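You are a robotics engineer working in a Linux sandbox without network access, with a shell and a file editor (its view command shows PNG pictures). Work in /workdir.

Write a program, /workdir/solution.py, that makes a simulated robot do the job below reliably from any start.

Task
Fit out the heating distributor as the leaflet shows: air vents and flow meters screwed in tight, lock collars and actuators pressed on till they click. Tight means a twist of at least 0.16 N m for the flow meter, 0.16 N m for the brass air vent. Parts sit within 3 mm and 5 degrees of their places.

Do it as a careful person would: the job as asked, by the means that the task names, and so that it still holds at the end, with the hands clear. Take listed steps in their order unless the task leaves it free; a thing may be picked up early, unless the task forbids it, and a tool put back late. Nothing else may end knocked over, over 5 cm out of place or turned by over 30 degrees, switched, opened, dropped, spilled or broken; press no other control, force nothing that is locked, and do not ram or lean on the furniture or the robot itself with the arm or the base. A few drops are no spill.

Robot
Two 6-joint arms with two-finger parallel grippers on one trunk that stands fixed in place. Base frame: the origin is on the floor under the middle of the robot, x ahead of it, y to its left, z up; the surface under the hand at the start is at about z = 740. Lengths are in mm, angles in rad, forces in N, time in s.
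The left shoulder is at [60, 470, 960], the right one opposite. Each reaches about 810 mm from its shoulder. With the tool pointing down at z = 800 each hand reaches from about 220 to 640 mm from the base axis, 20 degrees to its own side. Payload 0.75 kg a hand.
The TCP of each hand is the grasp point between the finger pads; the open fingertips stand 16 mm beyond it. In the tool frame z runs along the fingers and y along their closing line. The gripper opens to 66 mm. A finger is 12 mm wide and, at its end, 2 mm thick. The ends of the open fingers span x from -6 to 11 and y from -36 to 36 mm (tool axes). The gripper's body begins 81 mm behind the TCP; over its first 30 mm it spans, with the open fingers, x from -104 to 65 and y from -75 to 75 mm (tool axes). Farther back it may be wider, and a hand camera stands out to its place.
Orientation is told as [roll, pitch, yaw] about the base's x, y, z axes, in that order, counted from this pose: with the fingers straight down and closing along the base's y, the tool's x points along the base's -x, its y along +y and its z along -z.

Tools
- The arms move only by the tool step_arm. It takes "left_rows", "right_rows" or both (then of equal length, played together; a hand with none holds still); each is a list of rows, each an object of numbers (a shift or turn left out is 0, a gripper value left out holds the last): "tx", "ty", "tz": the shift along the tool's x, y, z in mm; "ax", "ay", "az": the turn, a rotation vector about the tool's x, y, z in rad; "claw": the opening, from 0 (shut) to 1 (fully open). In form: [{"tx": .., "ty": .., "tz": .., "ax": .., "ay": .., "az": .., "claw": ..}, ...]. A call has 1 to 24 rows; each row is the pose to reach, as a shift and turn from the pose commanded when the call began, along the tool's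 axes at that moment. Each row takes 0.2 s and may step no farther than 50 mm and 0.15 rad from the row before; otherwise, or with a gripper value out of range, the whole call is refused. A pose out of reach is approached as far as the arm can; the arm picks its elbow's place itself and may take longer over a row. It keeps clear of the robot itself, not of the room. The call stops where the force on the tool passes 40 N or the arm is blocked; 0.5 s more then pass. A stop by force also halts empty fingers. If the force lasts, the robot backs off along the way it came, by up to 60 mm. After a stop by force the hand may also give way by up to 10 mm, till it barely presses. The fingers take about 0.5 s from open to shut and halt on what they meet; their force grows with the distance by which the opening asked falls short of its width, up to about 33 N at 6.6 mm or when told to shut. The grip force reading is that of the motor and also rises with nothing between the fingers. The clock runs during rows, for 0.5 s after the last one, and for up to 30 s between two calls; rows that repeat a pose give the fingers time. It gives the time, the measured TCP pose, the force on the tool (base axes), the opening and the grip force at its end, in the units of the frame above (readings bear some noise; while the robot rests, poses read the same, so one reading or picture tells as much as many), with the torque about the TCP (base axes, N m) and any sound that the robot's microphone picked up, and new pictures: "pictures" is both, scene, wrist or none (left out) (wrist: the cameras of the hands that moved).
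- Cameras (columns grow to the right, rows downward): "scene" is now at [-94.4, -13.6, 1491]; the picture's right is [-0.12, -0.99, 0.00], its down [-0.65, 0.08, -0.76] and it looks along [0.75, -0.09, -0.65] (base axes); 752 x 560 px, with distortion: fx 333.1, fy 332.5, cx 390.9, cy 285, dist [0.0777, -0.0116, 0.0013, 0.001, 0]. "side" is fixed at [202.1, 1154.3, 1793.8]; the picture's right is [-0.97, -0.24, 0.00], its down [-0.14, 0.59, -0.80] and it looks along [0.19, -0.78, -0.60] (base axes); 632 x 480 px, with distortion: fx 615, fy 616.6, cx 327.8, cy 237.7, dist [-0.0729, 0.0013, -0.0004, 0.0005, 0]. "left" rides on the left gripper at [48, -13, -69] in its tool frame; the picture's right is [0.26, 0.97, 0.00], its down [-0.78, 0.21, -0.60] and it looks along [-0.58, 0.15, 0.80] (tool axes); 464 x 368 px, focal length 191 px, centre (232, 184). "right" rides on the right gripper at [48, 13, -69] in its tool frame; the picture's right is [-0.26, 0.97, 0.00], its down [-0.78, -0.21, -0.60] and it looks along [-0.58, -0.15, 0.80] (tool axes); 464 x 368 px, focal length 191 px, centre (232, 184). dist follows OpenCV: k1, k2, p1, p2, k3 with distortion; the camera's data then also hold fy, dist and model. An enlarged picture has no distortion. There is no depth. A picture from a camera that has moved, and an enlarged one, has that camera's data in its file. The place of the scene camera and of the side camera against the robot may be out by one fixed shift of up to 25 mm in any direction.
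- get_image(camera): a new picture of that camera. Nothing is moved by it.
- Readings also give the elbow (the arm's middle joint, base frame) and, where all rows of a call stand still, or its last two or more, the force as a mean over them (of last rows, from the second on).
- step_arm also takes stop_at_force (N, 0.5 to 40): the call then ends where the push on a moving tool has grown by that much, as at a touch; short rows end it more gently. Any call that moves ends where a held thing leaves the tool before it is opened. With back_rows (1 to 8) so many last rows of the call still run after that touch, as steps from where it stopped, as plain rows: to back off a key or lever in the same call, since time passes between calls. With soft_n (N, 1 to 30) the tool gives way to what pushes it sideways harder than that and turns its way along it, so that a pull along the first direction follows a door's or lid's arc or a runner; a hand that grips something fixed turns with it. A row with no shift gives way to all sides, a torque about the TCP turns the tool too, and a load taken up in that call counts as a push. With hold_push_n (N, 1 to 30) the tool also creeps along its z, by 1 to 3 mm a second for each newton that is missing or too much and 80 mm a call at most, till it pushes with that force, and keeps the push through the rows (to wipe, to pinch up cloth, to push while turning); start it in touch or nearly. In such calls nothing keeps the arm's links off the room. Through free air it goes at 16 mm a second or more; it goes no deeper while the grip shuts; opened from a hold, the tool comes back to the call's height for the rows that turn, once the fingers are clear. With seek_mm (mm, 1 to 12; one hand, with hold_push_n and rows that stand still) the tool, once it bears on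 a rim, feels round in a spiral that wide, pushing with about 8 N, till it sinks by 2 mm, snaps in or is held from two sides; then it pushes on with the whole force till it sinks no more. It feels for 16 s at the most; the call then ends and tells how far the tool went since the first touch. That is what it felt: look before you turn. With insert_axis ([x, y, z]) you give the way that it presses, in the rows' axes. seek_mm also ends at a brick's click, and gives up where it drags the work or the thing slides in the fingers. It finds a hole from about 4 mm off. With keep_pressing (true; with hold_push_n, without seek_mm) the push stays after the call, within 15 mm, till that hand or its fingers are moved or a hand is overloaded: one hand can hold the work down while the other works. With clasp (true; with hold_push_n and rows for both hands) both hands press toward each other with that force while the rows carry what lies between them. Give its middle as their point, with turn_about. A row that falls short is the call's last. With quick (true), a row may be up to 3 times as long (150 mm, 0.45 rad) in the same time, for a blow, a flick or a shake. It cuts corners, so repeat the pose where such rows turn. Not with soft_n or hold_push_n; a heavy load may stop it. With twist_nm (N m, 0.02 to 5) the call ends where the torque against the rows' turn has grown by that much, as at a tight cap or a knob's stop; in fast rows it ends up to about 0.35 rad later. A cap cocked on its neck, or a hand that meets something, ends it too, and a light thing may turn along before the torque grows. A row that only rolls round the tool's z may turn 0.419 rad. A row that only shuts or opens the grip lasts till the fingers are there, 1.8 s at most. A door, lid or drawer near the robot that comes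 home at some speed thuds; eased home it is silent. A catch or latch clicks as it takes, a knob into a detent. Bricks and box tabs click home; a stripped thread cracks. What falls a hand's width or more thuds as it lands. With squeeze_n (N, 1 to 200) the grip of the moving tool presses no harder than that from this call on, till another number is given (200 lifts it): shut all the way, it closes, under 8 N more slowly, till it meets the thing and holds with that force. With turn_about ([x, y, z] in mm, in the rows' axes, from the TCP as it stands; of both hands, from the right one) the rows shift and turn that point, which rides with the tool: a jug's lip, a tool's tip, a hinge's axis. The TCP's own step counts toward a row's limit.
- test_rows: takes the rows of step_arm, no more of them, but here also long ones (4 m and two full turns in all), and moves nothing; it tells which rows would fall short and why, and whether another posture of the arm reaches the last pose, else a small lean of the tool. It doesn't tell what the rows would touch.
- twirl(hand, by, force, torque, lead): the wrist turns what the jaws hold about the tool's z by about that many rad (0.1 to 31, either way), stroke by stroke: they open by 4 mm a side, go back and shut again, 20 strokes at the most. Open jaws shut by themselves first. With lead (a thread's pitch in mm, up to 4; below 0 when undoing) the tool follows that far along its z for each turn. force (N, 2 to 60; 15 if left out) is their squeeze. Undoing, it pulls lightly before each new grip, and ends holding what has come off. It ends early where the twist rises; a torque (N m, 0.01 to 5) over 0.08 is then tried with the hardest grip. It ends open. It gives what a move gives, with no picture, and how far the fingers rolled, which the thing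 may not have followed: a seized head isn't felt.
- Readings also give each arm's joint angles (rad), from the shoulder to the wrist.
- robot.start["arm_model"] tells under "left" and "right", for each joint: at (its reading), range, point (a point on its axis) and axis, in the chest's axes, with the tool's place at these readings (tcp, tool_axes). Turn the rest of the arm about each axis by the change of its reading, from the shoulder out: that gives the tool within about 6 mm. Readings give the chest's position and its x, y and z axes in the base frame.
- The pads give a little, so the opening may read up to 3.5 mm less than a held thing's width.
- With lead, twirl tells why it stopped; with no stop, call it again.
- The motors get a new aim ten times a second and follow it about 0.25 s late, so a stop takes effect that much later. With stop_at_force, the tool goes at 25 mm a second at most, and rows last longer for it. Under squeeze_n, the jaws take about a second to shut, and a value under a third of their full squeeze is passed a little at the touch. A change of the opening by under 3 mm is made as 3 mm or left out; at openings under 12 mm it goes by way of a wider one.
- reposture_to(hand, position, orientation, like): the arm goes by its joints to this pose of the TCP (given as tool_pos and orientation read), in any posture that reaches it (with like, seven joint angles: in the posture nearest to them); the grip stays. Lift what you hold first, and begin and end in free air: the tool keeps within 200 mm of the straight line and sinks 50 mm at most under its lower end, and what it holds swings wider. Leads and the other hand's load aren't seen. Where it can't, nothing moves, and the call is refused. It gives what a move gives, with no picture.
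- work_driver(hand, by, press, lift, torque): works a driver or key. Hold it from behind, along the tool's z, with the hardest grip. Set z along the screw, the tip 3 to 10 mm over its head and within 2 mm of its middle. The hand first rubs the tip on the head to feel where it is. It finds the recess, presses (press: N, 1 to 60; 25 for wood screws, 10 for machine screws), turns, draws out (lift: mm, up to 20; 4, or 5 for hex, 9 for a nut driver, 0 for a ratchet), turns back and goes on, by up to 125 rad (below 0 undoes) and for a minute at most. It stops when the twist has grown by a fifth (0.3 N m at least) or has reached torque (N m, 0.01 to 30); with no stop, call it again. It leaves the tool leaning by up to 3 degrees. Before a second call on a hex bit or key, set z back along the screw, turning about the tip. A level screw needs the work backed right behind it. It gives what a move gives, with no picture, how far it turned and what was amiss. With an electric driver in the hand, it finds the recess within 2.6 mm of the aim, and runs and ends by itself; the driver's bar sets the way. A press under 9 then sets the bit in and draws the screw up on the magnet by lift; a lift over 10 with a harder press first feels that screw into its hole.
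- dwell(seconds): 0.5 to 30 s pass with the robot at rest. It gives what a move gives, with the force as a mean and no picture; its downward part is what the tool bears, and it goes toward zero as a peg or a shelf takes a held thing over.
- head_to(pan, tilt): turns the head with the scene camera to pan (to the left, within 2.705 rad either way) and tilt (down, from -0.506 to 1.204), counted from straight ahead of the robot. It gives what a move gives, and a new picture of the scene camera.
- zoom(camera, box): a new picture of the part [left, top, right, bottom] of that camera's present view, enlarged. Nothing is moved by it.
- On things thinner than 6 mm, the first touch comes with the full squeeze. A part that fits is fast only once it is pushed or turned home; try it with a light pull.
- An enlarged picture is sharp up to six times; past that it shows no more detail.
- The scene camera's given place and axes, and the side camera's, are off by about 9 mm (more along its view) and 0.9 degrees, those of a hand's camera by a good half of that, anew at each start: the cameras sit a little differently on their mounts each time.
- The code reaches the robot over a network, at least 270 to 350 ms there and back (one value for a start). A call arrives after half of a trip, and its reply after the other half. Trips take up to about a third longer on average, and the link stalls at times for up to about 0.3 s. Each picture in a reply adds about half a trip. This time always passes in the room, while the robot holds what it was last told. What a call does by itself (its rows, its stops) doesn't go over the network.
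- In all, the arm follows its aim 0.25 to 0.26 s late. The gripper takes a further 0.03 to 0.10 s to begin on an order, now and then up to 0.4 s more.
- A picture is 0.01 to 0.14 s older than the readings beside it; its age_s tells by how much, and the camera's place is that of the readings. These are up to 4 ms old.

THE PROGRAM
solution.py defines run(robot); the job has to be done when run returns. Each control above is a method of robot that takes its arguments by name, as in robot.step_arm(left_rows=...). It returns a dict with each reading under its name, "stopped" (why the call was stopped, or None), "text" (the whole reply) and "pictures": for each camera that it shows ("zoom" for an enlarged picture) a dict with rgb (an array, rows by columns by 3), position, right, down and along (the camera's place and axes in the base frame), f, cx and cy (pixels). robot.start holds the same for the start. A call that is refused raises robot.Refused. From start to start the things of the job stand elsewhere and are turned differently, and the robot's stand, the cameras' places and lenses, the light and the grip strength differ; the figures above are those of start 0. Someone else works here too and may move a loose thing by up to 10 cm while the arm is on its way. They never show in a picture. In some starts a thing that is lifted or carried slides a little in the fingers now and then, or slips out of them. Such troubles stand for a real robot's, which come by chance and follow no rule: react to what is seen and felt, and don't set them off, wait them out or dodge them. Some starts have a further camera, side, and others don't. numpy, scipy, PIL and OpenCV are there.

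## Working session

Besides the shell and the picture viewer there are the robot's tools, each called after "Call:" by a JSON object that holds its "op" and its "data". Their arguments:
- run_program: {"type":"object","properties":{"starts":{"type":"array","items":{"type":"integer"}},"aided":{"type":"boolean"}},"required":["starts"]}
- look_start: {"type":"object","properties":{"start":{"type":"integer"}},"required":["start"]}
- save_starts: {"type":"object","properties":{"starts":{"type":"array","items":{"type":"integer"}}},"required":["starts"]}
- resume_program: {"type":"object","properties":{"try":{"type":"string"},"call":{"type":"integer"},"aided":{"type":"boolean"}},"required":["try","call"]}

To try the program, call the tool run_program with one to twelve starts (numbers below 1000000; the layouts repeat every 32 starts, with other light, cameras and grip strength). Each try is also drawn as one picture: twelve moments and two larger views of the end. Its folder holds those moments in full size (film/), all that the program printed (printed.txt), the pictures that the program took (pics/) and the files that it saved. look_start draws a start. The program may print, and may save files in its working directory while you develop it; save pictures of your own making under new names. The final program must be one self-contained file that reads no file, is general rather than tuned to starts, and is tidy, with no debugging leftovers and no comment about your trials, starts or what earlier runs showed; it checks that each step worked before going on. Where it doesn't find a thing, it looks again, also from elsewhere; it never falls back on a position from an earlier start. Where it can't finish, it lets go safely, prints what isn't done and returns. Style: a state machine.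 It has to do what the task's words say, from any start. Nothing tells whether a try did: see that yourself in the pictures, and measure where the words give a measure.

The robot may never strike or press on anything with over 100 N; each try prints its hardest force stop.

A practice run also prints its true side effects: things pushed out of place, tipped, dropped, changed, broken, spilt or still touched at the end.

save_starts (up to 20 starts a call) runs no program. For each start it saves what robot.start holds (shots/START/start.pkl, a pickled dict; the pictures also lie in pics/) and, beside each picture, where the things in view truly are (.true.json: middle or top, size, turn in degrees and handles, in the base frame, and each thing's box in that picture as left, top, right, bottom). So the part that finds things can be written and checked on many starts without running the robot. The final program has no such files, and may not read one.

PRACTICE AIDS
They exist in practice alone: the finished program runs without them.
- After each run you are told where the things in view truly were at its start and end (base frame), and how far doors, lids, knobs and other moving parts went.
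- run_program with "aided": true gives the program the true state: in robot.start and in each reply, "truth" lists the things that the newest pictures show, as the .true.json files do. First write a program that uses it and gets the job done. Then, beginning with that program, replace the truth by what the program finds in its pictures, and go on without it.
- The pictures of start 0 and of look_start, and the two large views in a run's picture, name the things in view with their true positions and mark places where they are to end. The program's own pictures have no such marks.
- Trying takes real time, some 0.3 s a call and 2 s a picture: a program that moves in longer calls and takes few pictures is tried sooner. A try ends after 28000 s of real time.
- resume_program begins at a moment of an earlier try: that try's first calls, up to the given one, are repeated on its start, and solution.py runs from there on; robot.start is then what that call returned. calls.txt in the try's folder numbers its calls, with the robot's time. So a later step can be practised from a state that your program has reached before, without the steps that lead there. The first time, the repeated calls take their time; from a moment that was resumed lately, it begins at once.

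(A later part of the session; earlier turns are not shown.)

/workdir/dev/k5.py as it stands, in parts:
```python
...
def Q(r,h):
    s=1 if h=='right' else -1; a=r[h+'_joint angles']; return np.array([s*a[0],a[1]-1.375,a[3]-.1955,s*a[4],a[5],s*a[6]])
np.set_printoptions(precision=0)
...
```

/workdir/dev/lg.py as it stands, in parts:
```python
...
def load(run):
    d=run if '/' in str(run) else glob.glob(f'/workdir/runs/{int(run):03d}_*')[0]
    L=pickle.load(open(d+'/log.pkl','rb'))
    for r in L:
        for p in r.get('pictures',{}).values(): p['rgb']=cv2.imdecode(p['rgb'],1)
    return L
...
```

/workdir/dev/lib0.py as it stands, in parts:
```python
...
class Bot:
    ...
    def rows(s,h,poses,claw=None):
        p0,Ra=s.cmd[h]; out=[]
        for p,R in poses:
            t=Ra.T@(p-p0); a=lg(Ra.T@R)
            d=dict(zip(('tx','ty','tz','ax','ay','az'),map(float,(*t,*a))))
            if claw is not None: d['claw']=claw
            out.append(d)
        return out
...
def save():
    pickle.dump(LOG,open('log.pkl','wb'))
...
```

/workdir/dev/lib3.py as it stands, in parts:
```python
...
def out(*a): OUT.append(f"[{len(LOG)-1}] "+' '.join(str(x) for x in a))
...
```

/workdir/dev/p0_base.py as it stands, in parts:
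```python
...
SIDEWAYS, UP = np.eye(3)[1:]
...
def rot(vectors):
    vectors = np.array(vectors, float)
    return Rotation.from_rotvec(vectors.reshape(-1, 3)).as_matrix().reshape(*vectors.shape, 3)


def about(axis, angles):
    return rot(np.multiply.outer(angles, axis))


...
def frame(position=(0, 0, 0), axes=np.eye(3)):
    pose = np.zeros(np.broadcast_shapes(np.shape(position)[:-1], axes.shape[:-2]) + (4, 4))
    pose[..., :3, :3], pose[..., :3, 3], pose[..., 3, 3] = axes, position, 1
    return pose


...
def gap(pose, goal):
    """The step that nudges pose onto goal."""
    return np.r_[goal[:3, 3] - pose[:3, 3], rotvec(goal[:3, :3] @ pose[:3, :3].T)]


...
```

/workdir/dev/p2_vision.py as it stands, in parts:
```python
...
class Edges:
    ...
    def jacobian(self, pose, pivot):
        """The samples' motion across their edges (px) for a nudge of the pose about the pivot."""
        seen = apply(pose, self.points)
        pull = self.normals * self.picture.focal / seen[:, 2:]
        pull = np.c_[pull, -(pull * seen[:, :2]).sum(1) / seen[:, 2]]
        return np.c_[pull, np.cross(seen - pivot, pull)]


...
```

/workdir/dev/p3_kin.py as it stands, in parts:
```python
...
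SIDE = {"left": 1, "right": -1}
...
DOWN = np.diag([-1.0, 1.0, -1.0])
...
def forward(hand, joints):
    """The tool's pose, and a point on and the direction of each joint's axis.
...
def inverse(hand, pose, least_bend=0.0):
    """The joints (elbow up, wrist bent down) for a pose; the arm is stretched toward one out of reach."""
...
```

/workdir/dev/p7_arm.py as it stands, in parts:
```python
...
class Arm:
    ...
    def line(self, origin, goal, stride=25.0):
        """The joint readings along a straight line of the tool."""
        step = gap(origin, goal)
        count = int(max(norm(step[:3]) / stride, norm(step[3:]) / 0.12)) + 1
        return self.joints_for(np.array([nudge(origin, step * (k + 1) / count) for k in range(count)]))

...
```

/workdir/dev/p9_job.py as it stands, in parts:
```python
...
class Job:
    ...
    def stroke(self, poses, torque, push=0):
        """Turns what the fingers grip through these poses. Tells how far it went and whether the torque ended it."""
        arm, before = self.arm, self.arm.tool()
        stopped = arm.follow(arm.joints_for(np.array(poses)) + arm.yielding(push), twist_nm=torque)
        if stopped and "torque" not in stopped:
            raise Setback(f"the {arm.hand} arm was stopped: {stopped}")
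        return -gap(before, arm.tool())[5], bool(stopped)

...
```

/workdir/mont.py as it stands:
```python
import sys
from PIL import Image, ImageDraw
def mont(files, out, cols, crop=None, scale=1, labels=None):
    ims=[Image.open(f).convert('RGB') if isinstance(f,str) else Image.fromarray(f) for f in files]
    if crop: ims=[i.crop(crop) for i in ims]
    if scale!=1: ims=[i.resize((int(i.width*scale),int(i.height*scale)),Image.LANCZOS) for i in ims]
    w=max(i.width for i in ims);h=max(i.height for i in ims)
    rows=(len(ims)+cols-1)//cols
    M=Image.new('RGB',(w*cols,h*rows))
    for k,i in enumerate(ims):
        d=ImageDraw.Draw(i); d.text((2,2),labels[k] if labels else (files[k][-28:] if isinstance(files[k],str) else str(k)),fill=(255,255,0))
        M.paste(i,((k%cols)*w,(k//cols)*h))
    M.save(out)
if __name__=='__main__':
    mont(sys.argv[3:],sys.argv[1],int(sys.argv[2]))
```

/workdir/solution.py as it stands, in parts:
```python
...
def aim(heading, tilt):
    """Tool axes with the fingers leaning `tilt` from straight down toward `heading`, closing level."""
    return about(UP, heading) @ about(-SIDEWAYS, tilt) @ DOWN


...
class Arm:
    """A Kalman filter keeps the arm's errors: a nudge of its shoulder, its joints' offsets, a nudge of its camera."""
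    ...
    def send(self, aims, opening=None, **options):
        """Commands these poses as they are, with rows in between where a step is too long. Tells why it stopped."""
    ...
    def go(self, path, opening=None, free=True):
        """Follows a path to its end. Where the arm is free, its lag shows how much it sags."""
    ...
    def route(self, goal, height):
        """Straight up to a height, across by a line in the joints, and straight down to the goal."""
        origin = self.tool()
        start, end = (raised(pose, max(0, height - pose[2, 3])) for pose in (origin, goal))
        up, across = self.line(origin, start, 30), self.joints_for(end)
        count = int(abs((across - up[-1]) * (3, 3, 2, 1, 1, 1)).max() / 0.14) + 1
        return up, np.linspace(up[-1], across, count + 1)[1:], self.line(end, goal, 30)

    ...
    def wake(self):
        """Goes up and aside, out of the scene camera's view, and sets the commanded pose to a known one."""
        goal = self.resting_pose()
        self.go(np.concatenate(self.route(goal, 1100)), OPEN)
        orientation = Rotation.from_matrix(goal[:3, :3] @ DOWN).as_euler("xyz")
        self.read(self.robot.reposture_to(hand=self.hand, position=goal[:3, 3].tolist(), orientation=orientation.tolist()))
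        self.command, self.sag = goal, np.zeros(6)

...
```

```bash
cd /workdir/dev && cat lib3.py tr.sh sh.py lg.py; ./tr.sh 015_start0 985 1060
```

```text
# ======== development harness ========
import pickle, time, sys, traceback
np.set_printoptions(precision=1, suppress=True, linewidth=200)
LOG=[]; TAG=['']; OUT=[]; JOB=[None]
def out(*a): OUT.append(f"[{len(LOG)-1}] "+' '.join(str(x) for x in a))
class Spy:
    def __init__(s,robot):
        s._r=robot; s.start=robot.start; s.Refused=robot.Refused; s._rec('start',robot.start,{})
    def _rec(s,name,r,k):
        rec={a:b for a,b in r.items() if a not in('pictures','text','arm_model')}
        rec['pictures']={c:dict(p,rgb=cv2.imencode('.jpg',p['rgb'],[1,92])[1]) for c,p in r.get('pictures',{}).items()}
        rec.update(name=name,args=k,tag=TAG[0])
        a=JOB[0] and JOB[0].arm
        if a is not None and name!='step_arm': rec['cam']=a.camera(); rec['hold']=a.hold if a.held else None; rec['mount']=a.mount(); rec['width']=a.width
        LOG.append(rec)
        if r.get('stopped') or r.get('heard'): out('   >>',(r.get('stopped') or '')[:110],r.get('heard') or '')
    def __getattr__(s,name):
        def f(**k):
            r=getattr(s._r,name)(**k); s._rec(name,r,k); return r
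        return f
def toworld():
    w=JOB[0].world; flip=abs(bearing(w.distributor[:3,0]))>1.5
    return w.distributor@inv(frame((550,10,740),about(UP,np.pi)) if flip else frame((550,-10,740)))
def tru(kind,near):
    key=kind.name.split()[-1]; T=toworld()
    for r in LOG[::-1][:3]:
        c=[t for t in r.get('truth') or [] if key in t['name']]
        c=[(apply(T,[*t['centre'][:2],t['foot_top_z'][0]]),t) for t in c]
        c=[x for x in c if norm((x[0]-near)[:2])<25]
        if c: return f"TRUE d{c[0][0]-near} tilt {c[0][1]['tilt']} yaw {c[0][1]['yaw']}"
    return ''
def wrap(cls,name,after):
    f=getattr(cls,name)
    def g(self,*a,**k):
        r=f(self,*a,**k); after(self,r,*a,**k); return r
    setattr(cls,name,g)
LAST=[None]
def keep(fn):
    def g(*a,**k):
        r=fn(*a,**k); LAST[0]=r; return r
    return g
fit=keep(fit); search=keep(search)
def ds(s): return '%s t%.2f h%.0f±%.0f m%.1f'%(s.arm.hand[0],np.arccos(-s.hold[2,2]),np.degrees(s.heading),np.degrees(s.sweep),s.merit) if s else 'NONE'
def lastF(a):
    r=[r for r in LOG[::-1][:8] if r['name']=='step_arm'][0]; return f"F{np.array(r[a.hand+'_ft_force'])} Tz {r[a.hand+'_torque'][2]}"
wrap(Arm,'find',lambda a,r,w,p,*x,**k: out('  find %.2f n%d'%(LAST[0].score,LAST[0].count),None if r is None else r[:3,3]-p.foot,tru(p.kind,p.foot)))
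def _hold(a,r,d):
    P=a.part_pose(); h=inv(a.hold)
    out('  hold %.2f'%LAST[0].score,'w',a.width,'tip',apply(a.hold,TIP),'tilt',np.degrees(P[:2,2]),tru(a.held.kind,P[:3,3]))
wrap(Arm,'check_hold',_hold)
_learn=Arm.learn
def learn(a,p,solids,*x):
    T=a.tool(); r=_learn(a,p,solids,*x)
    if len(solids)>10: out('  bearings',r,'%.2f n%d'%(LAST[0].score,LAST[0].count),(a.tool()-T)[:3,3])
    return r
Arm.learn=learn
wrap(Job,'has_entered',lambda j,r,p,d: out('  entered',r,j.arm.part_pose()[:3,3]-p.rest,'depth',d,lastF(j.arm)))
wrap(Job,'stroke',lambda j,r,poses,t,**k: out('  stroke %.0f'%np.degrees(r[0]),r[1],t,'w',j.arm.width,lastF(j.arm),gap(poses[-1],j.arm.tool())[:3]))
wrap(Job,'height_over_home',lambda j,r,s: out('  height %.1f'%r,tru(s.kind,s.home)))
wrap(Job,'choose',lambda j,r: r is State.PICK and out('  move',j.move.part.kind.name,j.move.part.foot,ds(j.move.stance),'->',j.move.place.rest,'%.1f'%j.move.merit))
wrap(Job,'fastening',lambda j,r: out('  fasten',ds(j.stance)))
wrap(Job,'survey',lambda j,r: out('  loose',' '.join(p.kind.name.split()[-1][:3]+str(p.foot[:2].round().astype(int)) for p in j.world.loose),'block',j.world.block is not None))
wrap(Job,'start',lambda j,r: out('  dist',j.world.distributor[:2,3],'leaflet',None if j.world.leaflet is None else j.world.leaflet[:2,3]))
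wrap(Arm,'claw',lambda a,r,o: TAG[0]=='pick' and out('  closed',a.width,lastF(a)))
_follow=Arm.follow
def follow(a,path,*x,**k):
    r=_follow(a,path,*x,**k)
    if TAG[0]=='press' and len(path)==2: out('  push',lastF(a),a.tool()[:3,3]-JOB[0].seat.home)
    return r
Arm.follow=follow
def staged(name):
    f=getattr(Job,name)
    def g(self):
        TAG[0]=name; t=[r['time'] for r in LOG if 'time' in r][-1]
        out(name.upper(),'t=%.0f'%t,'cpu=%.0f'%time.process_time())
        if name in('choose','put','screw','press','pick'):
            r=self.robot; hr=self.head.robot; self.robot=self.head.robot=None
            for a in self.arms: a.robot=None
            views=[self.head.view]+[a.view for a in self.arms]
            for v in views: v.rgb=v.smooth=None
            try: LOG[-1].setdefault('jobs',{})[name]=snapshot(self)
            finally:
                self.robot=self.head.robot=r
                for a in self.arms: a.robot=r
        try: return f(self)
        except Setback as e: out('  SETBACK',e); raise
    setattr(Job,name,g)
def snapshot(j):
    w=j.world; P=lambda p: p and (p.kind.name,p.pose.copy(),p.sunk)
    return dict(dist=w.distributor,leaflet=w.leaflet,block=w.block,loose=[P(p) for p in w.loose],seats=[(P(s.part),s.done) for s in w.seats],camera=j.head.camera,
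        arms=[{k:(v.copy() if hasattr(v,'copy') else v) for k,v in vars(a).items() if k not in('robot','view','held')} for a in j.arms])
for st in State:
    if st is not State.END: staged(st.name.lower())
def run(robot):
    JOB[0]=Job(Spy(robot))
    try: JOB[0].run()
    except Exception: out(traceback.format_exc()); raise
    finally:
        pickle.dump(LOG,open('log.pkl','wb')); open('trace.txt','w').write('\n'.join(OUT)+'\n')
#!/bin/bash
# tr.sh run from to [grep -v pattern]
awk -v a=$2 -v b=$3 '{k=substr($1,2)+0; if(k<a||k>b) next} /stroke/{n++; if(n>1 && $4=="False" && $5=="0.2") next} !/stroke/{n=0} /torque grew|CHOOSE|SURVEY/{next} {print}' /workdir/runs/$1/trace.txt | grep -Ev "${4:-zzzz}" | sed 's/  */ /g; s/; the commanded.*//; s/ yaw.*//' | cut -c1-150
import sys
from lg import *
run=sys.argv[1]; cols=int(sys.argv[2]); scale=float(sys.argv[3])
L=load(run); ims=[];labs=[]
if len(sys.argv)==4:
    for i,r in enumerate(L):
        if r['pictures']: print(i,r['name'],r['tag'],r['args'].get('camera',''),end=' | ')
    sys.exit()
for k in sys.argv[4:]:
    r=L[int(k)]
    for c,p in r['pictures'].items():
        im=p['rgb']; cam=r['args'].get('camera',c)
        if cam in('left','right'): im=im[::-1,::-1].copy()
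        im=cv2.resize(im,(int(464*scale),int(464*scale*im.shape[0]/im.shape[1])),interpolation=cv2.INTER_AREA)
        ims.append(im); labs.append(f"{k} {r['tag']}")
mont(ims,'/workdir/m.png',cols,labels=labs)
import pickle, cv2, numpy as np, glob, sys
sys.path.insert(0,'/workdir')
from mont import mont
def load(run):
    d=run if '/' in str(run) else glob.glob(f'/workdir/runs/{int(run):03d}_*')[0]
    L=pickle.load(open(d+'/log.pkl','rb'))
    for r in L:
        for p in r.get('pictures',{}).values(): p['rgb']=cv2.imdecode(p['rgb'],1)
    return L
def pics(L,tag): return [p for r in L if r['tag']==tag for p in r['pictures'].values()]
[987] loose act[ 547 -240] block True
[987] move actuator [ 547.5 -239.5 740. ] r t0.70 h60±0 m8.1 -> [601.6 -51.8 811.5] 6.2
[987] PICK t=1951 cpu=188
[989] find 0.51 n144 [ 1. -2.4 -1. ] TRUE d[ 0.6 -0.7 0. ] tilt 0
[992] find 0.56 n150 [0.2 0.5 0.8] TRUE d[-0.4 1.7 1. ] tilt 0
[995] closed 41.8 F[-2.2 0.1 6.2] Tz -0.12
[998] hold 0.59 w 41.8 tip [ 0.9 -0.1 30.9] tilt [-0.3 0.1] TRUE d[-0.6 1.6 1.1] tilt 0
[998] PUT t=1972 cpu=189
[1001] bearings True 0.31 n672 [-0.9 0.1 -2.3]
[1002] hold 0.52 w 41.8 tip [ 0.8 -0.1 32.1] tilt [0. 1.2] TRUE d[ 0.5 1.2 -0. ] tilt 2
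[1005] bearings True 0.32 n661 [-0. 0.3 0.6]
[1006] hold 0.53 w 41.8 tip [ 0.8 -0.1 32.1] tilt [0.3 0.2] TRUE d[0.9 0.8 1.9] tilt 1
[1013] bearings True 0.35 n682 [ 0.2 -0.3 -0. ]
[1014] hold 0.47 w 41.8 tip [ 0.9 -0.1 31.9] tilt [-0.1 0.5] TRUE d[1.1 0.8 1.7] tilt 1
[1014] entered False [ 2.9 0.2 10.8] depth 0.0 F[ 8. 0.6 20.2] Tz 0.26
[1016] bearings True 0.29 n704 [-0.1 -0. 0.3]
[1017] hold 0.43 w 41.8 tip [ 1. -0. 30.8] tilt [0.7 2.3] TRUE d[0.5 2.4 0.7] tilt 3
[1017] entered True [-0.5 -0.4 -2.2] depth 0.0 F[-19. -15.4 17.2] Tz -0.28
[1019] fasten r t0.60 h40±0 m8.8
[1019] PRESS t=2003 cpu=193
[1021] bearings True 0.33 n519 [0.7 0.7 0.8]
[1023] bearings True 0.33 n524 [0.1 0.2 0.7]
[1023] find 0.06 n146 None TRUE d[ 4. 1. 35.3] tilt 5
[1023] SETBACK the actuator is not to be seen on its seat
[1023] RECOVER t=2008 cpu=193
[1029] loose block True
[1029] fasten r t0.60 h40±0 m8.8
[1029] PRESS t=2020 cpu=194
[1032] bearings True 0.32 n569 [0.2 0.3 0. ]
[1034] bearings True 0.34 n559 [-0.1 -0. 0.2]
[1034] find 0.08 n150 None 
[1034] SETBACK the actuator is not to be seen on its seat
[1034] RECOVER t=2031 cpu=195
[1040] loose block True
[1040] fasten r t0.60 h40±0 m8.8
[1040] PRESS t=2043 cpu=195
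[1043] bearings True 0.33 n591 [-0.1 -0. -0.5]
[1045] bearings True 0.32 n555 [ 0.2 -0.1 0.8]
[1045] find 0.06 n152 None 
[1045] SETBACK the actuator is not to be seen on its seat
[1045] RECOVER t=2054 cpu=196
[1051] loose block True
[1051] fasten r t0.60 h40±0 m8.8
[1051] PRESS t=2066 cpu=197
[1054] bearings True 0.33 n574 [-0.1 0.1 -0.3]
[1056] bearings True 0.33 n541 [0.1 0.1 0.5]
[1056] find 0.07 n146 None 
[1056] SETBACK the actuator is not to be seen on its seat
[1056] RECOVER t=2076 cpu=197
```

```bash
cd /workdir/dev && export OMP_NUM_THREADS=1 OPENBLAS_NUM_THREADS=1; python3 - <<'E'
from lg import *
L=load('/workdir/runs/015_start0')
for i in range(1005,1030):
    r=L[i]; t=[t for t in r.get('truth') or [] if 'actuator' in t['name']]
    print(i,r['name'],r.get('right_tool_pos'),r.get('right_ft_force'),r.get('right_grip_width'),r.get('heard'),[(x['centre'],x['tilt']) for x in t if x['centre'][1]<-40])
E
python3 sh.py /workdir/runs/015_start0 3 1.0 1006 1014 1017 1016 1021 1023
```

```text
1005 get_image None None None None [([600.0, -64.0, 854.0], 1)]
1006 zoom None None None None [([600.0, -64.0, 854.0], 1)]
1007 step_arm [599.1, -65.6, 871.7] [5.9, 2.9, -4.0] 41.8 None [([601.0, -63.0, 857.0], 1)]
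1008 step_arm [601.5, -68.0, 868.7] [20.1, 10.2, -3.1] 41.8 None [([604.0, -66.0, 854.0], 1)]
1009 step_arm [601.2, -67.8, 866.4] [13.6, 3.3, 10.3] 41.8 None [([603.0, -65.0, 852.0], 1)]
1010 step_arm [601.6, -66.8, 866.6] [8.0, -0.3, 12.6] 41.8 None [([604.0, -64.0, 852.0], 1)]
1011 step_arm [601.5, -66.6, 866.8] [-12.1, -6.7, 11.1] 41.8 None [([603.0, -64.0, 852.0], 1)]
1012 step_arm [601.4, -66.3, 866.2] [8.0, 0.6, 20.2] 41.8 None [([604.0, -64.0, 852.0], 1)]
1013 get_image None None None None [([604.0, -64.0, 852.0], 1)]
1014 zoom None None None None [([604.0, -64.0, 852.0], 1)]
1015 step_arm [598.4, -65.9, 851.8] [-19.0, -15.4, 17.2] 41.8 None [([600.0, -63.0, 838.0], 3)]
1016 get_image None None None None [([600.0, -63.0, 838.0], 3)]
1017 zoom None None None None [([600.0, -63.0, 838.0], 3)]
1018 step_arm [594.9, -66.9, 831.6] [-9.0, -5.7, 7.6] 54.7 None [([600.0, -65.0, 839.0], 0)]
1019 step_arm [590.3, -67.3, 860.6] [-1.1, -0.5, -4.6] 54.7 None [([598.0, -64.0, 840.0], 6)]
1020 step_arm [596.1, -65.6, 896.2] [3.2, 0.4, 0.5] 42.5 None [([601.0, -64.0, 872.0], 5)]
1021 get_image None None None None [([601.0, -64.0, 872.0], 5)]
1022 step_arm [598.0, -66.0, 899.1] [11.2, 9.2, -2.5] 42.5 None [([604.0, -64.0, 875.0], 5)]
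1023 get_image None None None None [([604.0, -64.0, 876.0], 5)]
1024 step_arm [598.2, -66.0, 904.2] [0.7, -0.2, -4.7] 54.4 None [([670.0, -152.0, 762.0], 90)]
1025 step_arm [599.5, -68.5, 962.5] [-14.5, -11.2, -3.0] 54.4 None [([676.0, -170.0, 761.0], 90)]
1026 step_arm [353.8, -558.1, 1078.3] [7.5, -1.2, 2.7] 54.4 None [([676.0, -170.0, 761.0], 90)]
1027 step_arm [289.5, -572.7, 1074.0] [7.4, -2.1, 1.9] 54.4 None [([676.0, -170.0, 761.0], 90)]
1028 zoom None None None None [([676.0, -170.0, 761.0], 90)]
1029 zoom None None None None [([676.0, -170.0, 761.0], 90)]
```

View /workdir/m.png

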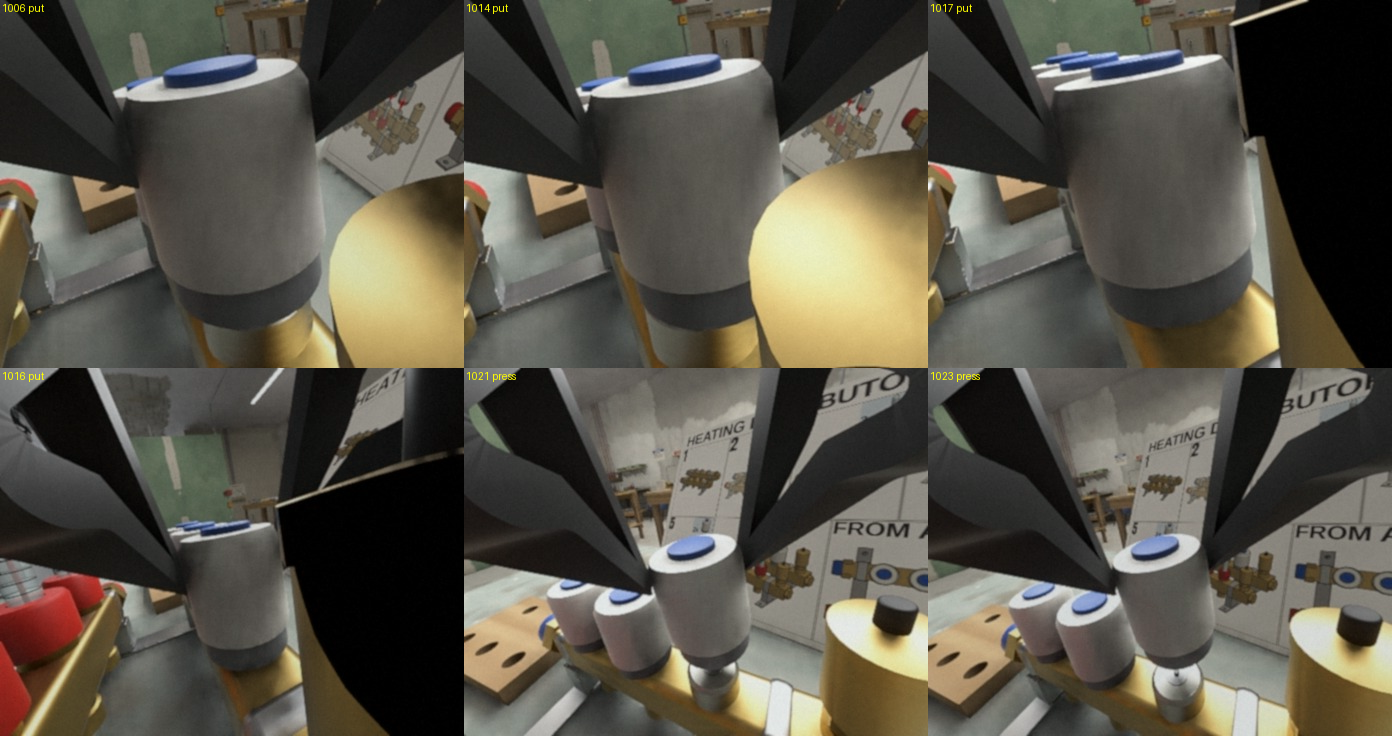

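```bash
cd /workdir/dev && export OMP_NUM_THREADS=1 OPENBLAS_NUM_THREADS=1; cat dv.py | head -30; cat > cmd.py <<'E'
from dv import *
import pickle
def commands(L):
    """per step_arm call: index, hand, command joints (last), reading joints, tag, force, stopped, nrows"""
    cmd={}; out=[]
    def rd(r,h): return frame(r[h+'_tool_pos'],Rotation.from_euler('xyz',r[h+'_orientation']).as_matrix()@DOWN)
    for i,r in enumerate(L):
        if r['name']=='dwell':
            for h in SIDE: cmd.setdefault(h,rd(r,h))
        if r['name']=='reposture_to':
            a=r['args']; cmd[a['hand']]=frame(a['position'],Rotation.from_euler('xyz',a['orientation']).as_matrix()@DOWN)
        if r['name']=='step_arm':
            h='left' if 'left_rows' in r['args'] else 'right'; rows=r['args'][h+'_rows']; w=rows[-1]
            c=cmd[h]@frame([w[k] for k in('tx','ty','tz')],rot([w[k] for k in('ax','ay','az')]))
            R=rd(r,h); cmd[h]=R if r['stopped'] else c
            out.append((i,h,inverse(h,c),inverse(h,R),r['tag'],np.array(r[h+'_ft_force']),r['stopped'],len(rows),R))
    return out
if __name__=='__main__':
    import sys
    L=pickle.load(open(sys.argv[1]+'/log.pkl','rb')); C=commands(L); np.set_printoptions(precision=1,suppress=True,linewidth=220)
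    prev={}
    for i,h,c,q,tag,F,st,n,R in C:
        if int(sys.argv[2])<=i<=int(sys.argv[3]) and h in prev: print(i,h[0],n,'dc',(c-prev[h][0])*1e3,'dq',(q-prev[h][1])*1e3,'lag',(q-c)*1e3,'dp',R[:3,3]-prev[h][2][:3,3],'F',F.round())
        prev[h]=c,q,R
E
python3 cmd.py /workdir/runs/015_start0 990 1019 | sed 's/  */ /g'
```

```text
from lg import *
for f in ('p0_base','p1_solid','p2_vision','p3_kin','p4_model','p5_world','p6_survey','p7_arm','p8_plan'): exec(open(f'/workdir/dev/{f}.py').read())
np.set_printoptions(precision=2,suppress=True,linewidth=200)
def draw(pic,solids,pose,others=(),S=2,col=(0,255,0),base=None,flip=False,spacing=2.5):
    im=cv2.resize(pic.rgb,None,fx=S,fy=S,interpolation=cv2.INTER_CUBIC).clip(0,255).astype('u1') if base is None else base
    e=Edges(pic,solids,pose,others,spacing=spacing)
    for p,pl in zip(e.place(pose)[0],e.plain):
        q=(p+0.5)*S-0.5
        cv2.circle(im,(int(q[0]*16),int(q[1]*16)),10,(255,0,255) if pl else col,-1,cv2.LINE_AA,4)
    return im[::-1,::-1].copy() if flip else im
def filepic(f):
    import json
    from PIL import Image
    d=json.load(open(f+'.json')); d['rgb']=np.array(Image.open(f+'.png').convert('RGB')); return Picture(d)
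def P(r): return Picture(list(r['pictures'].values())[0])
990 r 2 dc [ 0.6 72.8 -41. 62.4 -48.7 -63.3] dq [ 3.3 69.5 -43.6 49.1 -46.1 -49. ] lag [ -0.7 -16.8 8.2 14.4 10. -5.8] dp [ 15.9 2.4 -19.1] F [-7. -2. 3.]
991 r 1 dc [ -4. 41.8 12. 64.2 -23.8 -76.6] dq [ -0.2 44.2 -1.3 74.6 -20.8 -87.2] lag [ 3.1 -14.4 -5.1 24.9 13. -16.4] dp [ 1.4 1.2 -17.8] F [1. 1. 3.]
993 r 1 dc [ -2.9 29.3 1.7 41.6 -16.7 -49. ] dq [ -2.2 30.6 2.3 48.5 -15.7 -56.3] lag [ 3.8 -13. -4.5 31.7 14. -23.6] dp [ 0. -1.4 -13.8] F [2. 1. 3.]
994 r 1 dc [ -2. 13. 0.2 15.6 -7.3 -19. ] dq [ -1.5 11.2 2.9 18.7 -9. -23.8] lag [ 4.3 -14.9 -1.9 34.9 12.2 -28.4] dp [-0.1 -1.5 -5.7] F [1. 1. 4.]
995 r 2 dc [0. 0. 0. 0. 0. 0.] dq [-0.6 1. 1.5 8.9 -2.6 -3.9] lag [ 3.7 -13.8 -0.3 43.7 9.6 -32.3] dp [ 0.3 -0.3 -0.5] F [-2. 0. 6.]
996 r 3 dc [ 0.2 -88.1 4.3 -65.7 21.1 83.1] dq [ -1.3 -47.9 0.8 -83.1 16.2 97.7] lag [ 2.2 26.4 -3.9 26.3 4.6 -17.8] dp [ 0.6 -1.7 19.7] F [ 9. 2. -6.]
997 r 2 dc [ -0.4 -97.8 -20. -155.1 54.7 183.5] dq [ -0.7 -100.6 -0.8 -141.1 42.1 166.4] lag [ 2. 23.6 15.3 40.3 -8. -34.9] dp [-0.1 -2.4 43.2] F [ 1. 0. -6.]
999 r 24 dc [ 256.4 575.6 -1243.8 -395.1 604.8 536.9] dq [ 249.7 531. -1246.7 -428.1 610.2 563.5] lag [ -4.8 -21. 12.4 7.3 -2.7 -8.3] dp [ 60.2 184.2 61.9] F [2. 1. 2.]
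1000 r 1 dc [ -0.1 1. 92.5 22.8 -78.1 -56.1] dq [ 1.4 2.3 88.6 18.6 -80.2 -49.3] lag [ -3.3 -19.7 8.6 3. -4.8 -1.4] dp [ -0.3 0.6 -27.9] F [2. 1. 3.]
1003 r 1 dc [ -8.4 16.8 -19.9 21.6 10. -28.6] dq [ -3.8 17. -5.1 20.9 -0.6 -29.7] lag [ 1.3 -19.5 23.3 2.3 -15.4 -2.5] dp [-0.2 0.6 -7.4] F [-18. -8. -1.]
1004 r 1 dc [ 6.7 2.8 13.4 10.9 -12.6 -13.2] dq [ 1.8 11.1 -5.1 13.4 1.8 -16.8] lag [ -3.6 -11.1 4.9 4.8 -1.1 -6.2] dp [-2. 2.7 -4.3] F [-9. -5. 0.]
1007 r 1 dc [ -0.1 -49.2 13.2 1.8 -11.9 -5.5] dq [ 1.3 1.1 -8.5 -0.2 0.9 2.3] lag [ -2.2 39.1 -16.8 2.8 11.7 1.7] dp [0.6 1.3 2.4] F [ 6. 3. -4.]
1008 r 1 dc [ -7. -5.2 22.1 4.9 -17.5 -11.3] dq [ -3.3 -4.3 18.6 -0.9 -19.6 -10.7] lag [ 1.5 40. -20.3 -3. 9.5 2.2] dp [ 2.4 -2.4 -3. ] F [20. 10. -3.]
1009 r 1 dc [ 6.9 44.4 14.8 7.3 -10.6 -8.8] dq [ -3.1 -5.2 23.8 21.9 -17.6 -10.6] lag [ -8.5 -9.6 -11.3 11.7 2.5 0.4] dp [-0.3 0.2 -2.3] F [14. 3. 10.]
1010 r 1 dc [ 2.8 11.2 4.1 -10. -4.8 -6.3] dq [ 2. -0.5 0.7 -2.3 -6.2 2.5] lag [ -9.2 -21.4 -14.6 19.4 1. 9.2] dp [0.4 1. 0.2] F [ 8. -0. 13.]
1011 r 1 dc [ 1.6 13.1 3.3 -2.7 -0.8 -7.6] dq [ 0.7 2.1 -5.7 -2.9 4.1 -3.4] lag [-10.1 -32.4 -23.6 19.3 5.9 13.4] dp [-0.1 0.2 0.2] F [-12. -7. 11.]
1012 r 1 dc [ 1.2 13. 8.7 0.1 -6. -7.8] dq [ 0.7 -3.9 10.5 2.4 -9.3 -11.7] lag [-10.6 -49.3 -21.7 21.6 2.6 9.5] dp [-0.1 0.3 -0.6] F [ 8. 1. 20.]
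1015 r 17 dc [ -3. 5.2 27.4 24.5 -31.1 -21.6] dq [ -1.1 -0.1 53.3 33.3 -40.1 -27.5] lag [ -8.7 -54.6 4.1 30.4 -6.3 3.6] dp [ -3. 0.4 -14.4] F [-19. -15. 17.]
1018 r 3 dc [ 1.4 -5.3 17. 10.1 -3.7 1.7] dq [ 4. 35.4 -14.6 -17. 9.3 -2.1] lag [ -6.1 -13.9 -27.5 3.3 6.7 -0.3] dp [ -3.5 -1. -20.2] F [-9. -6. 8.]
1019 r 4 dc [ 1.7 -82.7 -59.7 -36.9 80.4 62.2] dq [ 4.3 -46.6 -10.7 -28.5 58.6 52.1] lag [ -3.5 22.1 21.4 11.7 -15.1 -10.4] dp [-4.6 -0.4 29. ] F [-1. -0. -5.]
```

```bash
cd /workdir/dev && export OMP_NUM_THREADS=1 OPENBLAS_NUM_THREADS=1; cat > r1.py <<'E'
from cmd import *
E
mv cmd.py cm.py; cat > r1.py <<'E'
from cm import *
L=pickle.load(open('/workdir/runs/015_start0/log.pkl','rb')); C=commands(L)
rows=[]
for i,h,c,q,tag,F,st,n,R in C:
    if st: continue
    J=jacobian(h,q); T=np.array(L[i][h+'_torque'])*1000
    tau=J.T@np.r_[F,T]/1000
    jr=np.array(L[i][h+'_joint angles'])
    rows.append(np.r_[i,h=='right',q-c,tau,q,jr])
A=np.array(rows); np.save('/tmp/A.npy',A)
np.set_printoptions(precision=3,suppress=True,linewidth=200)
print(len(A))
for j in range(6):
    lag,tau=A[:,2+j],A[:,8+j]
    k=np.polyfit(lag,tau,1); print(j,'K',k,'res',np.std(tau-np.polyval(k,lag)),'tau sd',tau.std(),'lag sd',lag.std(), 'pct',np.percentile(tau,[5,25,50,75,95]))
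d=A[:,20:27][:,[0,1,3,4,5,6]]-A[:,14:20]; print(d.mean(0),d.std(0), A[:,22].std())
im=np.full((600,900,3),255,'u1')
for j in range(6):
    lag,tau=A[:,2+j],A[:,8+j]; s=np.percentile(abs(tau),98)*1.3; x0,y0=300*(j%3)+150,300*(j//3)+150
    cv2.line(im,(x0-140,y0),(x0+140,y0),(200,200,200)); cv2.line(im,(x0,y0-140),(x0,y0+140),(200,200,200)); cv2.putText(im,'j%d +-60mrad +-%.2fNm'%(j,s),(x0-140,y0-130),0,0.45,(0,0,0))
    for a,b,e in zip(lag,tau,A[:,16]):
        if abs(a)<0.06 and abs(b)<s: cv2.circle(im,(int(x0+a/0.06*140),int(y0-b/s*140)),1,(0,0,255) if e<0.8 else (255,0,0),-1)
cv2.imwrite('/workdir/m.png',im)
E
python3 r1.py
```

```text
840
0 K [26.027  0.131] res 1.115877737340181 tau sd 1.128596548930447 lag sd 0.006491771361658966 pct [-2.12  -0.398  0.129  0.748  1.97 ]
1 K [76.319 -0.417] res 2.382425166271301 tau sd 2.8738823740415866 lag sd 0.02105961350850392 pct [-5.722 -1.687 -0.212  0.999  2.685]
2 K [89.122 -0.098] res 2.319965126317726 tau sd 2.7051297884475747 lag sd 0.015610346138583692 pct [-3.723 -1.713  0.866  3.011  3.811]
3 K [ 4.099 -0.014] res 0.23880648170059168 tau sd 0.24341504765185398 lag sd 0.01150075457973338 pct [-0.362 -0.183 -0.031  0.131  0.396]
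4 K [-19.356   0.707] res 1.7955824079348777 tau sd 1.8113414050838452 lag sd 0.012317355782606395 pct [-2.222 -0.499  0.609  2.436  3.329]
5 K [ 0.19  -0.005] res 0.04887562019630684 tau sd 0.04892556589908144 lag sd 0.01165284222123564 pct [-0.076 -0.035 -0.008  0.022  0.065]
[ 0.762  1.375  0.196 -0.124  0.001  0.152] [0.876 0.001 0.002 0.751 0.001 1.425] 0.0
```

View /workdir/m.png

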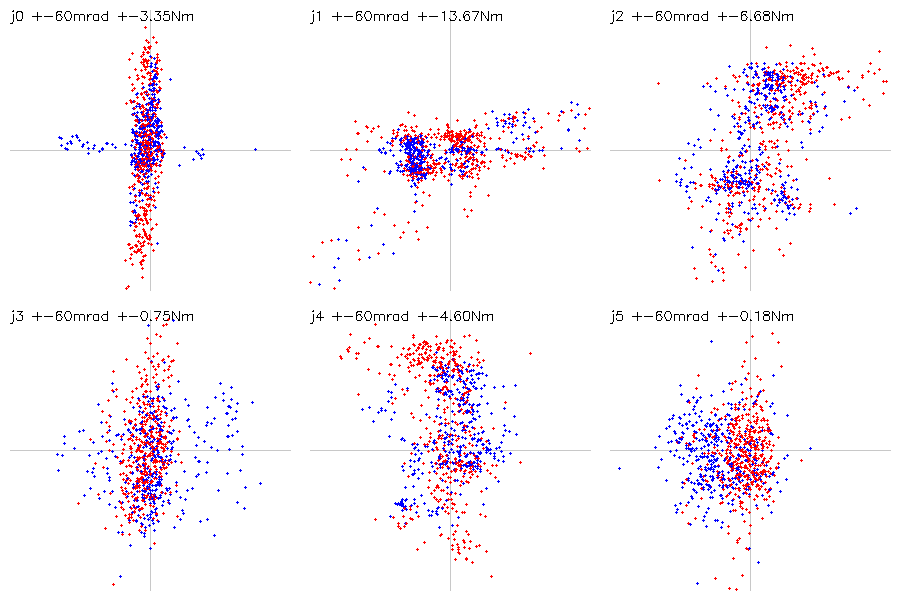

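```bash
cd /workdir/dev && export OMP_NUM_THREADS=1 OPENBLAS_NUM_THREADS=1; cat > r2.py <<'E'
from cm import *
L=pickle.load(open('/workdir/runs/015_start0/log.pkl','rb')); C=commands(L)
rows=[];prev={}
for i,h,c,q,tag,F,st,n,R in C:
    r=L[i]
    if h in prev and not st and r[h+'_grip_width']>0:
        closed=tag in('screw',) and 'twist_nm' in r['args'] or tag=='press' and n<=2 or tag=='put' and (n<=2 or 'twist_nm' in r['args'])
        rows.append(np.r_[i,closed,q-c,c-prev[h][0],q-prev[h][1],q,n])
    prev[h]=c,q
A=np.array(rows); A=A[A[:,1]==0]
im=np.full((900,1200,3),255,'u1')
def plot(k,x,y,xs,ys,col,lab,xo=0):
    x0,y0=300*(k%4)+150,300*(k//4)+150
    cv2.line(im,(x0-140,y0),(x0+140,y0),(200,200,200)); cv2.line(im,(x0,y0-140),(x0,y0+140),(200,200,200)); cv2.putText(im,lab,(x0-140,y0-130),0,0.45,(0,0,0))
    for a,b,e in zip(x-xo,y,col):
        if abs(a)<xs and abs(b)<ys: cv2.circle(im,(int(x0+a/xs*140),int(y0-b/ys*140)),1,(0,0,255) if e else (255,0,0),-1)
lag,dc,dq,q=A[:,2:8],A[:,8:14],A[:,14:20],A[:,20:26]
plot(0,q[:,2],lag[:,2],1,0.05,dq[:,2]>0,'elbow lag vs elbow(0.2..2.2)',1.2)
plot(1,q[:,2],lag[:,1],1,0.05,dq[:,1]>0,'sh lag vs elbow',1.2)
plot(2,q[:,2],lag[:,4],1,0.05,dq[:,4]>0,'wr lag vs elbow',1.2)
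plot(3,q[:,4],lag[:,3],1,0.05,dq[:,3]>0,'roll lag vs wrist',1.2)
plot(4,lag[:,2],lag[:,1],.05,0.05,dq[:,1]>0,'sh lag vs elbow lag')
plot(5,lag[:,2],lag[:,4],.05,0.05,dq[:,4]>0,'wr lag vs elbow lag')
plot(6,lag[:,3],lag[:,5],.05,0.05,dq[:,5]>0,'tw lag vs roll lag')
plot(7,dq[:,0],lag[:,0],.05,0.02,dq[:,0]>0,'base lag(20) vs dq')
plot(8,dq[:,2],lag[:,2],.1,0.05,q[:,2]<0.8,'elbow lag vs dq(0.1)')
plot(9,dq[:,1],lag[:,1]+lag[:,2]/2,.1,0.05,q[:,2]<0.8,'sh+e/2 lag vs dq')
plot(10,dq[:,4],lag[:,4],.1,0.05,q[:,2]<0.8,'wr lag vs dq')
plot(11,dq[:,3],lag[:,3],.1,0.05,q[:,4]<0.6,'roll lag vs dq')
cv2.imwrite('/workdir/m.png',im)
E
python3 r2.py
```

```text
(no output)
```

View /workdir/m.png

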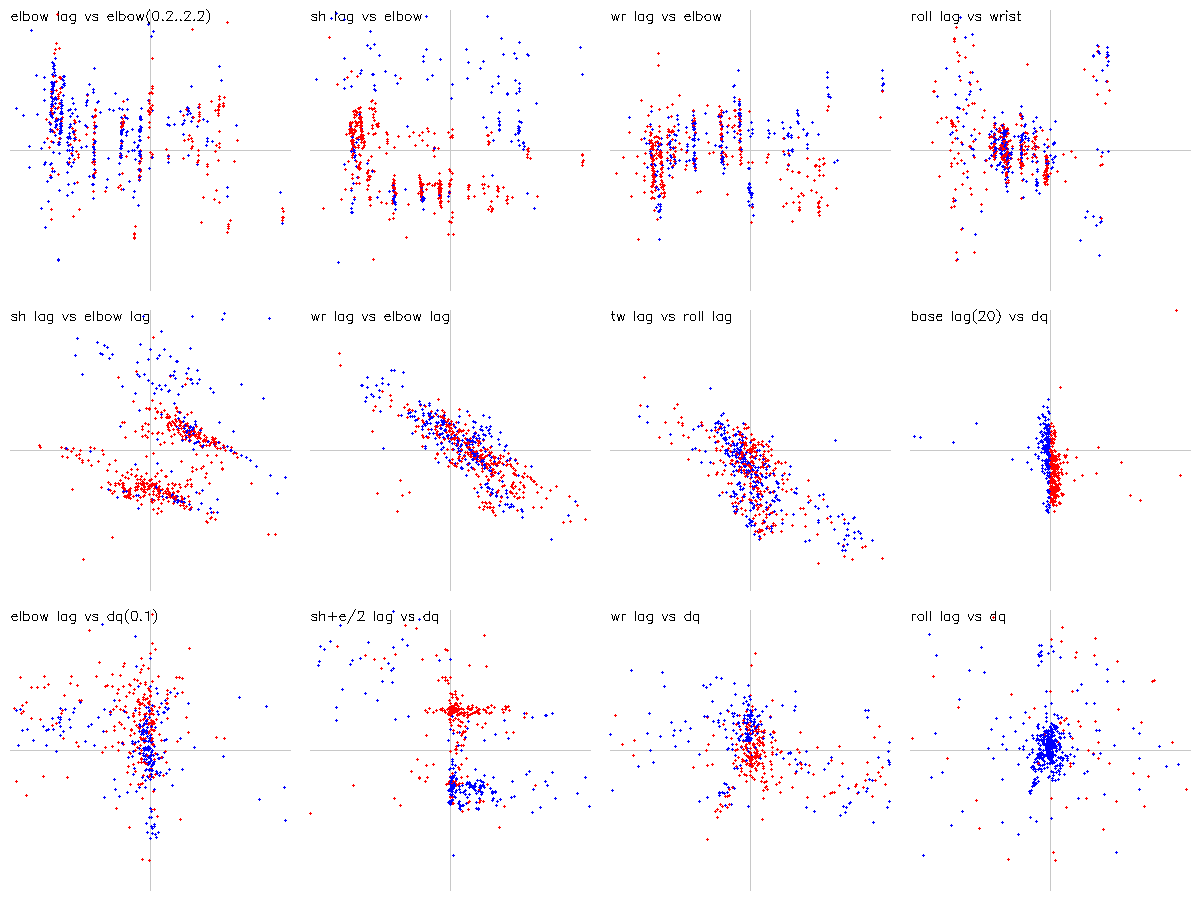

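```bash
cd /workdir/dev && export OMP_NUM_THREADS=1 OPENBLAS_NUM_THREADS=1; cat > r3.py <<'E'
from cm import *
import sys
L=pickle.load(open(sys.argv[1]+'/log.pkl','rb')); C=commands(L); prev={}
np.set_printoptions(precision=1,suppress=True,linewidth=220)
for i,h,c,q,tag,F,st,n,R in C:
    T=forward(h,c)[0]; A=about(UP,q[0])
    if int(sys.argv[2])<=i<=int(sys.argv[3]):
        g=gap(T,R); jr=np.array(L[i][h+'_joint angles'])
        print(i,tag,n,'dc',(T-prev[h][0])[:3,3]@A,'dr',(R-prev[h][1])[:3,3]@A,'lag',g[:3]@A,(g[3:]@A*1e3).round(),'F',(F@A).round(),'dj',((jr-prev[h][2])*1e3).round()[[0,1,3,5]],'e%.2f'%q[2])
    prev[h]=T,R,np.array(L[i][h+'_joint angles'])
E
python3 r3.py /workdir/runs/015_start0 990 1012 | sed 's/  */ /g; s/\. / /g; s/\.\]/]/g'; grep -n "^\[[0-9]*\] [A-Z]" /workdir/runs/015_start0/trace.txt | sed -n 10,40p | cut -d: -f2 | grep -v CHOOSE | tr '\n' ';'
```

```text
990 pick 2 dc [ 15.8 -2.5 -20.9] dr [ 16 -1.7 -19.1] lag [-1 1.9 7.3] [14 -6 0] F [-7 -0 3] dj [ 3 70 -43 -45] e1.54
991 pick 1 dc [ -3.2 -2.1 -21.3] dr [ 1.7 0.8 -17.8] lag [ 3.9 4.8 10.8] [ 19 -21 6] F [1 1 3] dj [ 0 44 -2 -23] e1.54
993 pick 1 dc [ -0.6 -2.1 -13.4] dr [ -0.3 -1.4 -13.8] lag [ 4.1 5.5 10.4] [ 21 -23 7] F [2 0 3] dj [ -2 31 2 -17] e1.54
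994 pick 1 dc [-0.4 -1.5 -6 ] dr [-0.5 -1.4 -5.7] lag [ 3.9 5.6 10.7] [ 20 -25 8] F [1 1 4] dj [-1 10 1 -7] e1.54
995 pick 2 dc [0 0 0] dr [ 0.2 -0.4 -0.5] lag [ 4.2 5.2 10.2] [ 22 -25 2] F [-2 1 6] dj [ 0 2 4 -4] e1.55
996 pick 3 dc [ 6 0.3 40.7] dr [ 0.2 -1.8 19.7] lag [ -1.7 3.2 -10.8] [14 17 0] F [ 9 0 -6] dj [ -2 -49 0 16] e1.55
997 pick 2 dc [ 2.1 -1.8 46.8] dr [-0.7 -2.3 43.2] lag [ -4.4 2.7 -14.4] [12 18 -1] F [ 1 0 -6] dj [ -2 -101 0 43] e1.55
999 put 24 dc [136.9 139 37.4] dr [140.7 133.2 61.9] lag [ 0.2 -2.1 10.2] [ 4 -15 1] F [ 3 -0 2] dj [ 251 532 -1250 613] e0.30
1000 put 1 dc [ -1.1 0.5 -28.2] dr [ 0 0.7 -27.9] lag [ 1.3 -1.9 10.5] [ 2 -16 -5] F [ 2 -0 3] dj [ 0 4 89 -80] e0.39
1003 put 1 dc [ 1.2 -1.8 -2.3] dr [ 0.1 0.6 -7.4] lag [0.3 0.5 5.4] [ 1 -10 -5] F [-20 1 -1] dj [-1 16 -3 -2] e0.38
1004 put 1 dc [-0.9 5.6 -5 ] dr [-0.5 3.3 -4.3] lag [ 0.7 -1.7 6.1] [ 3 -10 0] F [-10 -0 0] dj [ 0 10 -2 0] e0.38
1007 put 1 dc [ 3.9 -0.4 28.8] dr [1.1 0.9 2.4] lag [ -2.1 -0.5 -20.2] [ 4 33 3] F [ 7 -0 -4] dj [ 1 0 -9 0] e0.37
1008 put 1 dc [ 0.5 -4.8 -3.3] dr [ 1 -3.3 -3 ] lag [ -1.6 1.1 -19.9] [-2 29 5] F [23 -1 -3] dj [ -3 -3 18 -17] e0.39
1009 put 1 dc [ -5.4 5.1 -33.9] dr [-0.2 0.3 -2.3] lag [ 3.6 -3.8 11.6] [ 12 -19 -9] F [14 -4 10] dj [ -2 -4 21 -16] e0.41
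1010 put 1 dc [-1.6 0.1 -9.7] dr [0.8 0.7 0.2] lag [ 6 -3.2 21.5] [ 23 -31 -18] F [ 7 -4 13] dj [ 0 -2 5 -11] e0.41
1011 put 1 dc [ -2.3 0.6 -10.1] dr [0 0.2 0.2] lag [ 8.3 -3.5 31.8] [ 25 -44 -20] F [-14 -0 11] dj [ 2 0 -5 4] e0.41
1012 put 1 dc [ -2.5 0.4 -11.4] dr [ 0.1 0.3 -0.6] lag [10.9 -3.7 42.7] [ 25 -64 -20] F [ 7 -3 20] dj [ 0 -1 5 -7] e0.42
[74] PUT t=166 cpu=51;[90] SCREW t=188 cpu=53;[176] SURVEY t=396 cpu=54;[180] PICK t=403 cpu=59;[192] PUT t=427 cpu=60;[211] SCREW t=462 cpu=62;[292] SURVEY t=660 cpu=64;[295] PICK t=666 cpu=69;[306] PUT t=688 cpu=70;[322] SCREW t=711 cpu=72;[438] SURVEY t=957 cpu=73;[442] PICK t=965 cpu=78;[453] PUT t=986 cpu=78;[469] SCREW t=1008 cpu=80;[550] SURVEY t=1197 cpu=82;[554] PICK t=1204 cpu=87;[565] PUT t=1226 cpu=88;[581] SCREW t=1251 cpu=90;[662] SURVEY t=1437 cpu=92;[666] PICK t=1444 cpu=99;[677] PUT t=1467 cpu=100;[696] PRESS t=1492 cpu=103;[706] SURVEY t=1505 cpu=103;[710] PICK t=1512 cpu=110;[721] PUT t=1534 cpu=111;
```

```bash
cd /workdir && ls runs; ls dev | tr '\n' ' '; grep -m3 -h "torque grew\|force" runs/015_start0/calls.txt | cut -c1-400; python3 - <<'E'
import pickle
L=pickle.load(open('/workdir/runs/015_start0/log.pkl','rb'))
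s=set()
for r in L:
    if r.get('stopped') and r['stopped'][:20] not in s: s.add(r['stopped'][:20]); print(r['stopped'])
E
```

```text
001_start0
003_start0
004_start0
005_start1
005_start3
005_start9
006_start0
007_start0
008_start0
009_start0
010_start0
011_start0
012_start0
013_start0
013_start1
013_start2
013_start3
013_start4
013_start5
013_start6
013_start7
013_start8
013_start9
014_start10
014_start11
014_start12
014_start13
014_start14
014_start15
014_start16
014_start17
014_start18
014_start19
015_start0
a.txt a1.py a1_1.pkl a1_1.txt a1_3.pkl a1_3.txt a1_9.pkl a1_9.txt a2.py b.txt c1.pkl c1.py c2.pkl c2.py c3.py c4.py c5.py cal.py cm.py dev.sh dm.py dv.py e0.py e1.py e2.py e3.py e4.py e5.py e6.py e7.py e8.py e9.py k1.py k2.py k3.py k4.py k5.py k6.py lg.py lib0.py lib1.py lib2.py lib3.py m1.py m2.py mk.sh old p0_base.py p1_solid.py p2_vision.py p3_kin.py p4_model.py p5_world.py p6_survey.py p7_arm.py p8_plan.py p9_job.py prof.py r1.py r2.py r3.py s1.pkl s1.py s2.py s3.py s4.py s5.py s6.py sh.py t1.py tr.sh v.pkl stopped in row 6 (right hand): the torque grew by the amount asked; the commanded pose is now the measured one
stopped in row 3 (right hand): the torque grew by the amount asked; the commanded pose is now the measured one
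stopped in row 17 (right hand): the torque grew by the amount asked; the commanded pose is now the measured one
stopped in row 5 (left hand): the torque grew by the amount asked; the commanded pose is now the measured one
stopped in row 3 (left hand): the torque grew by the amount asked; the commanded pose is now the measured one
stopped in row 7 (left hand): the torque grew by the amount asked; the commanded pose is now the measured one
stopped in row 6 (left hand): the torque grew by the amount asked; the commanded pose is now the measured one
stopped in row 4 (left hand): the torque grew by the amount asked; the commanded pose is now the measured one
stopped in row 1 (right hand): the force on the tool passed its limit at 40 N (the readings are from after the stop); the commanded pose is now the measured one
```

```bash
cd /workdir/dev && cat > x1.py <<'E'

import pickle
def run(robot):
    out=[]
    arm=Arm(robot,'right'); arm.wake()
    for pos,h,t in (((600,-65,1000),0.9,0.7),((520,-150,980),0.6,0.5),((450,-330,930),0.3,0.4)):
        goal=frame(pos,aim(h,t)); arm.go(np.concatenate(arm.route(goal,1060)))
        A=about(UP,arm.joints[0])
        def steps(tag,v,n):
            for k in range(n):
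                arm.send([frame(A@v)@arm.command]); out.append((pos,tag,arm.command,arm.reading,A))
        steps('0',(0,0,0),3)
        for tag,v in (('t',np.array((0,1.,0))),('r',np.array((1.,0,0)))):
            steps(tag,v,7); steps(tag,-v,12); steps(tag,v,9)
        steps('z',(0,0,-2),8); steps('z',(0,0,4),12); steps('z',(0,0,-4),12)
    pickle.dump(out,open('x1.pkl','wb'))
E
cat p[0-7]_*.py x1.py > ../solution.py
```

```text
(no output)
```

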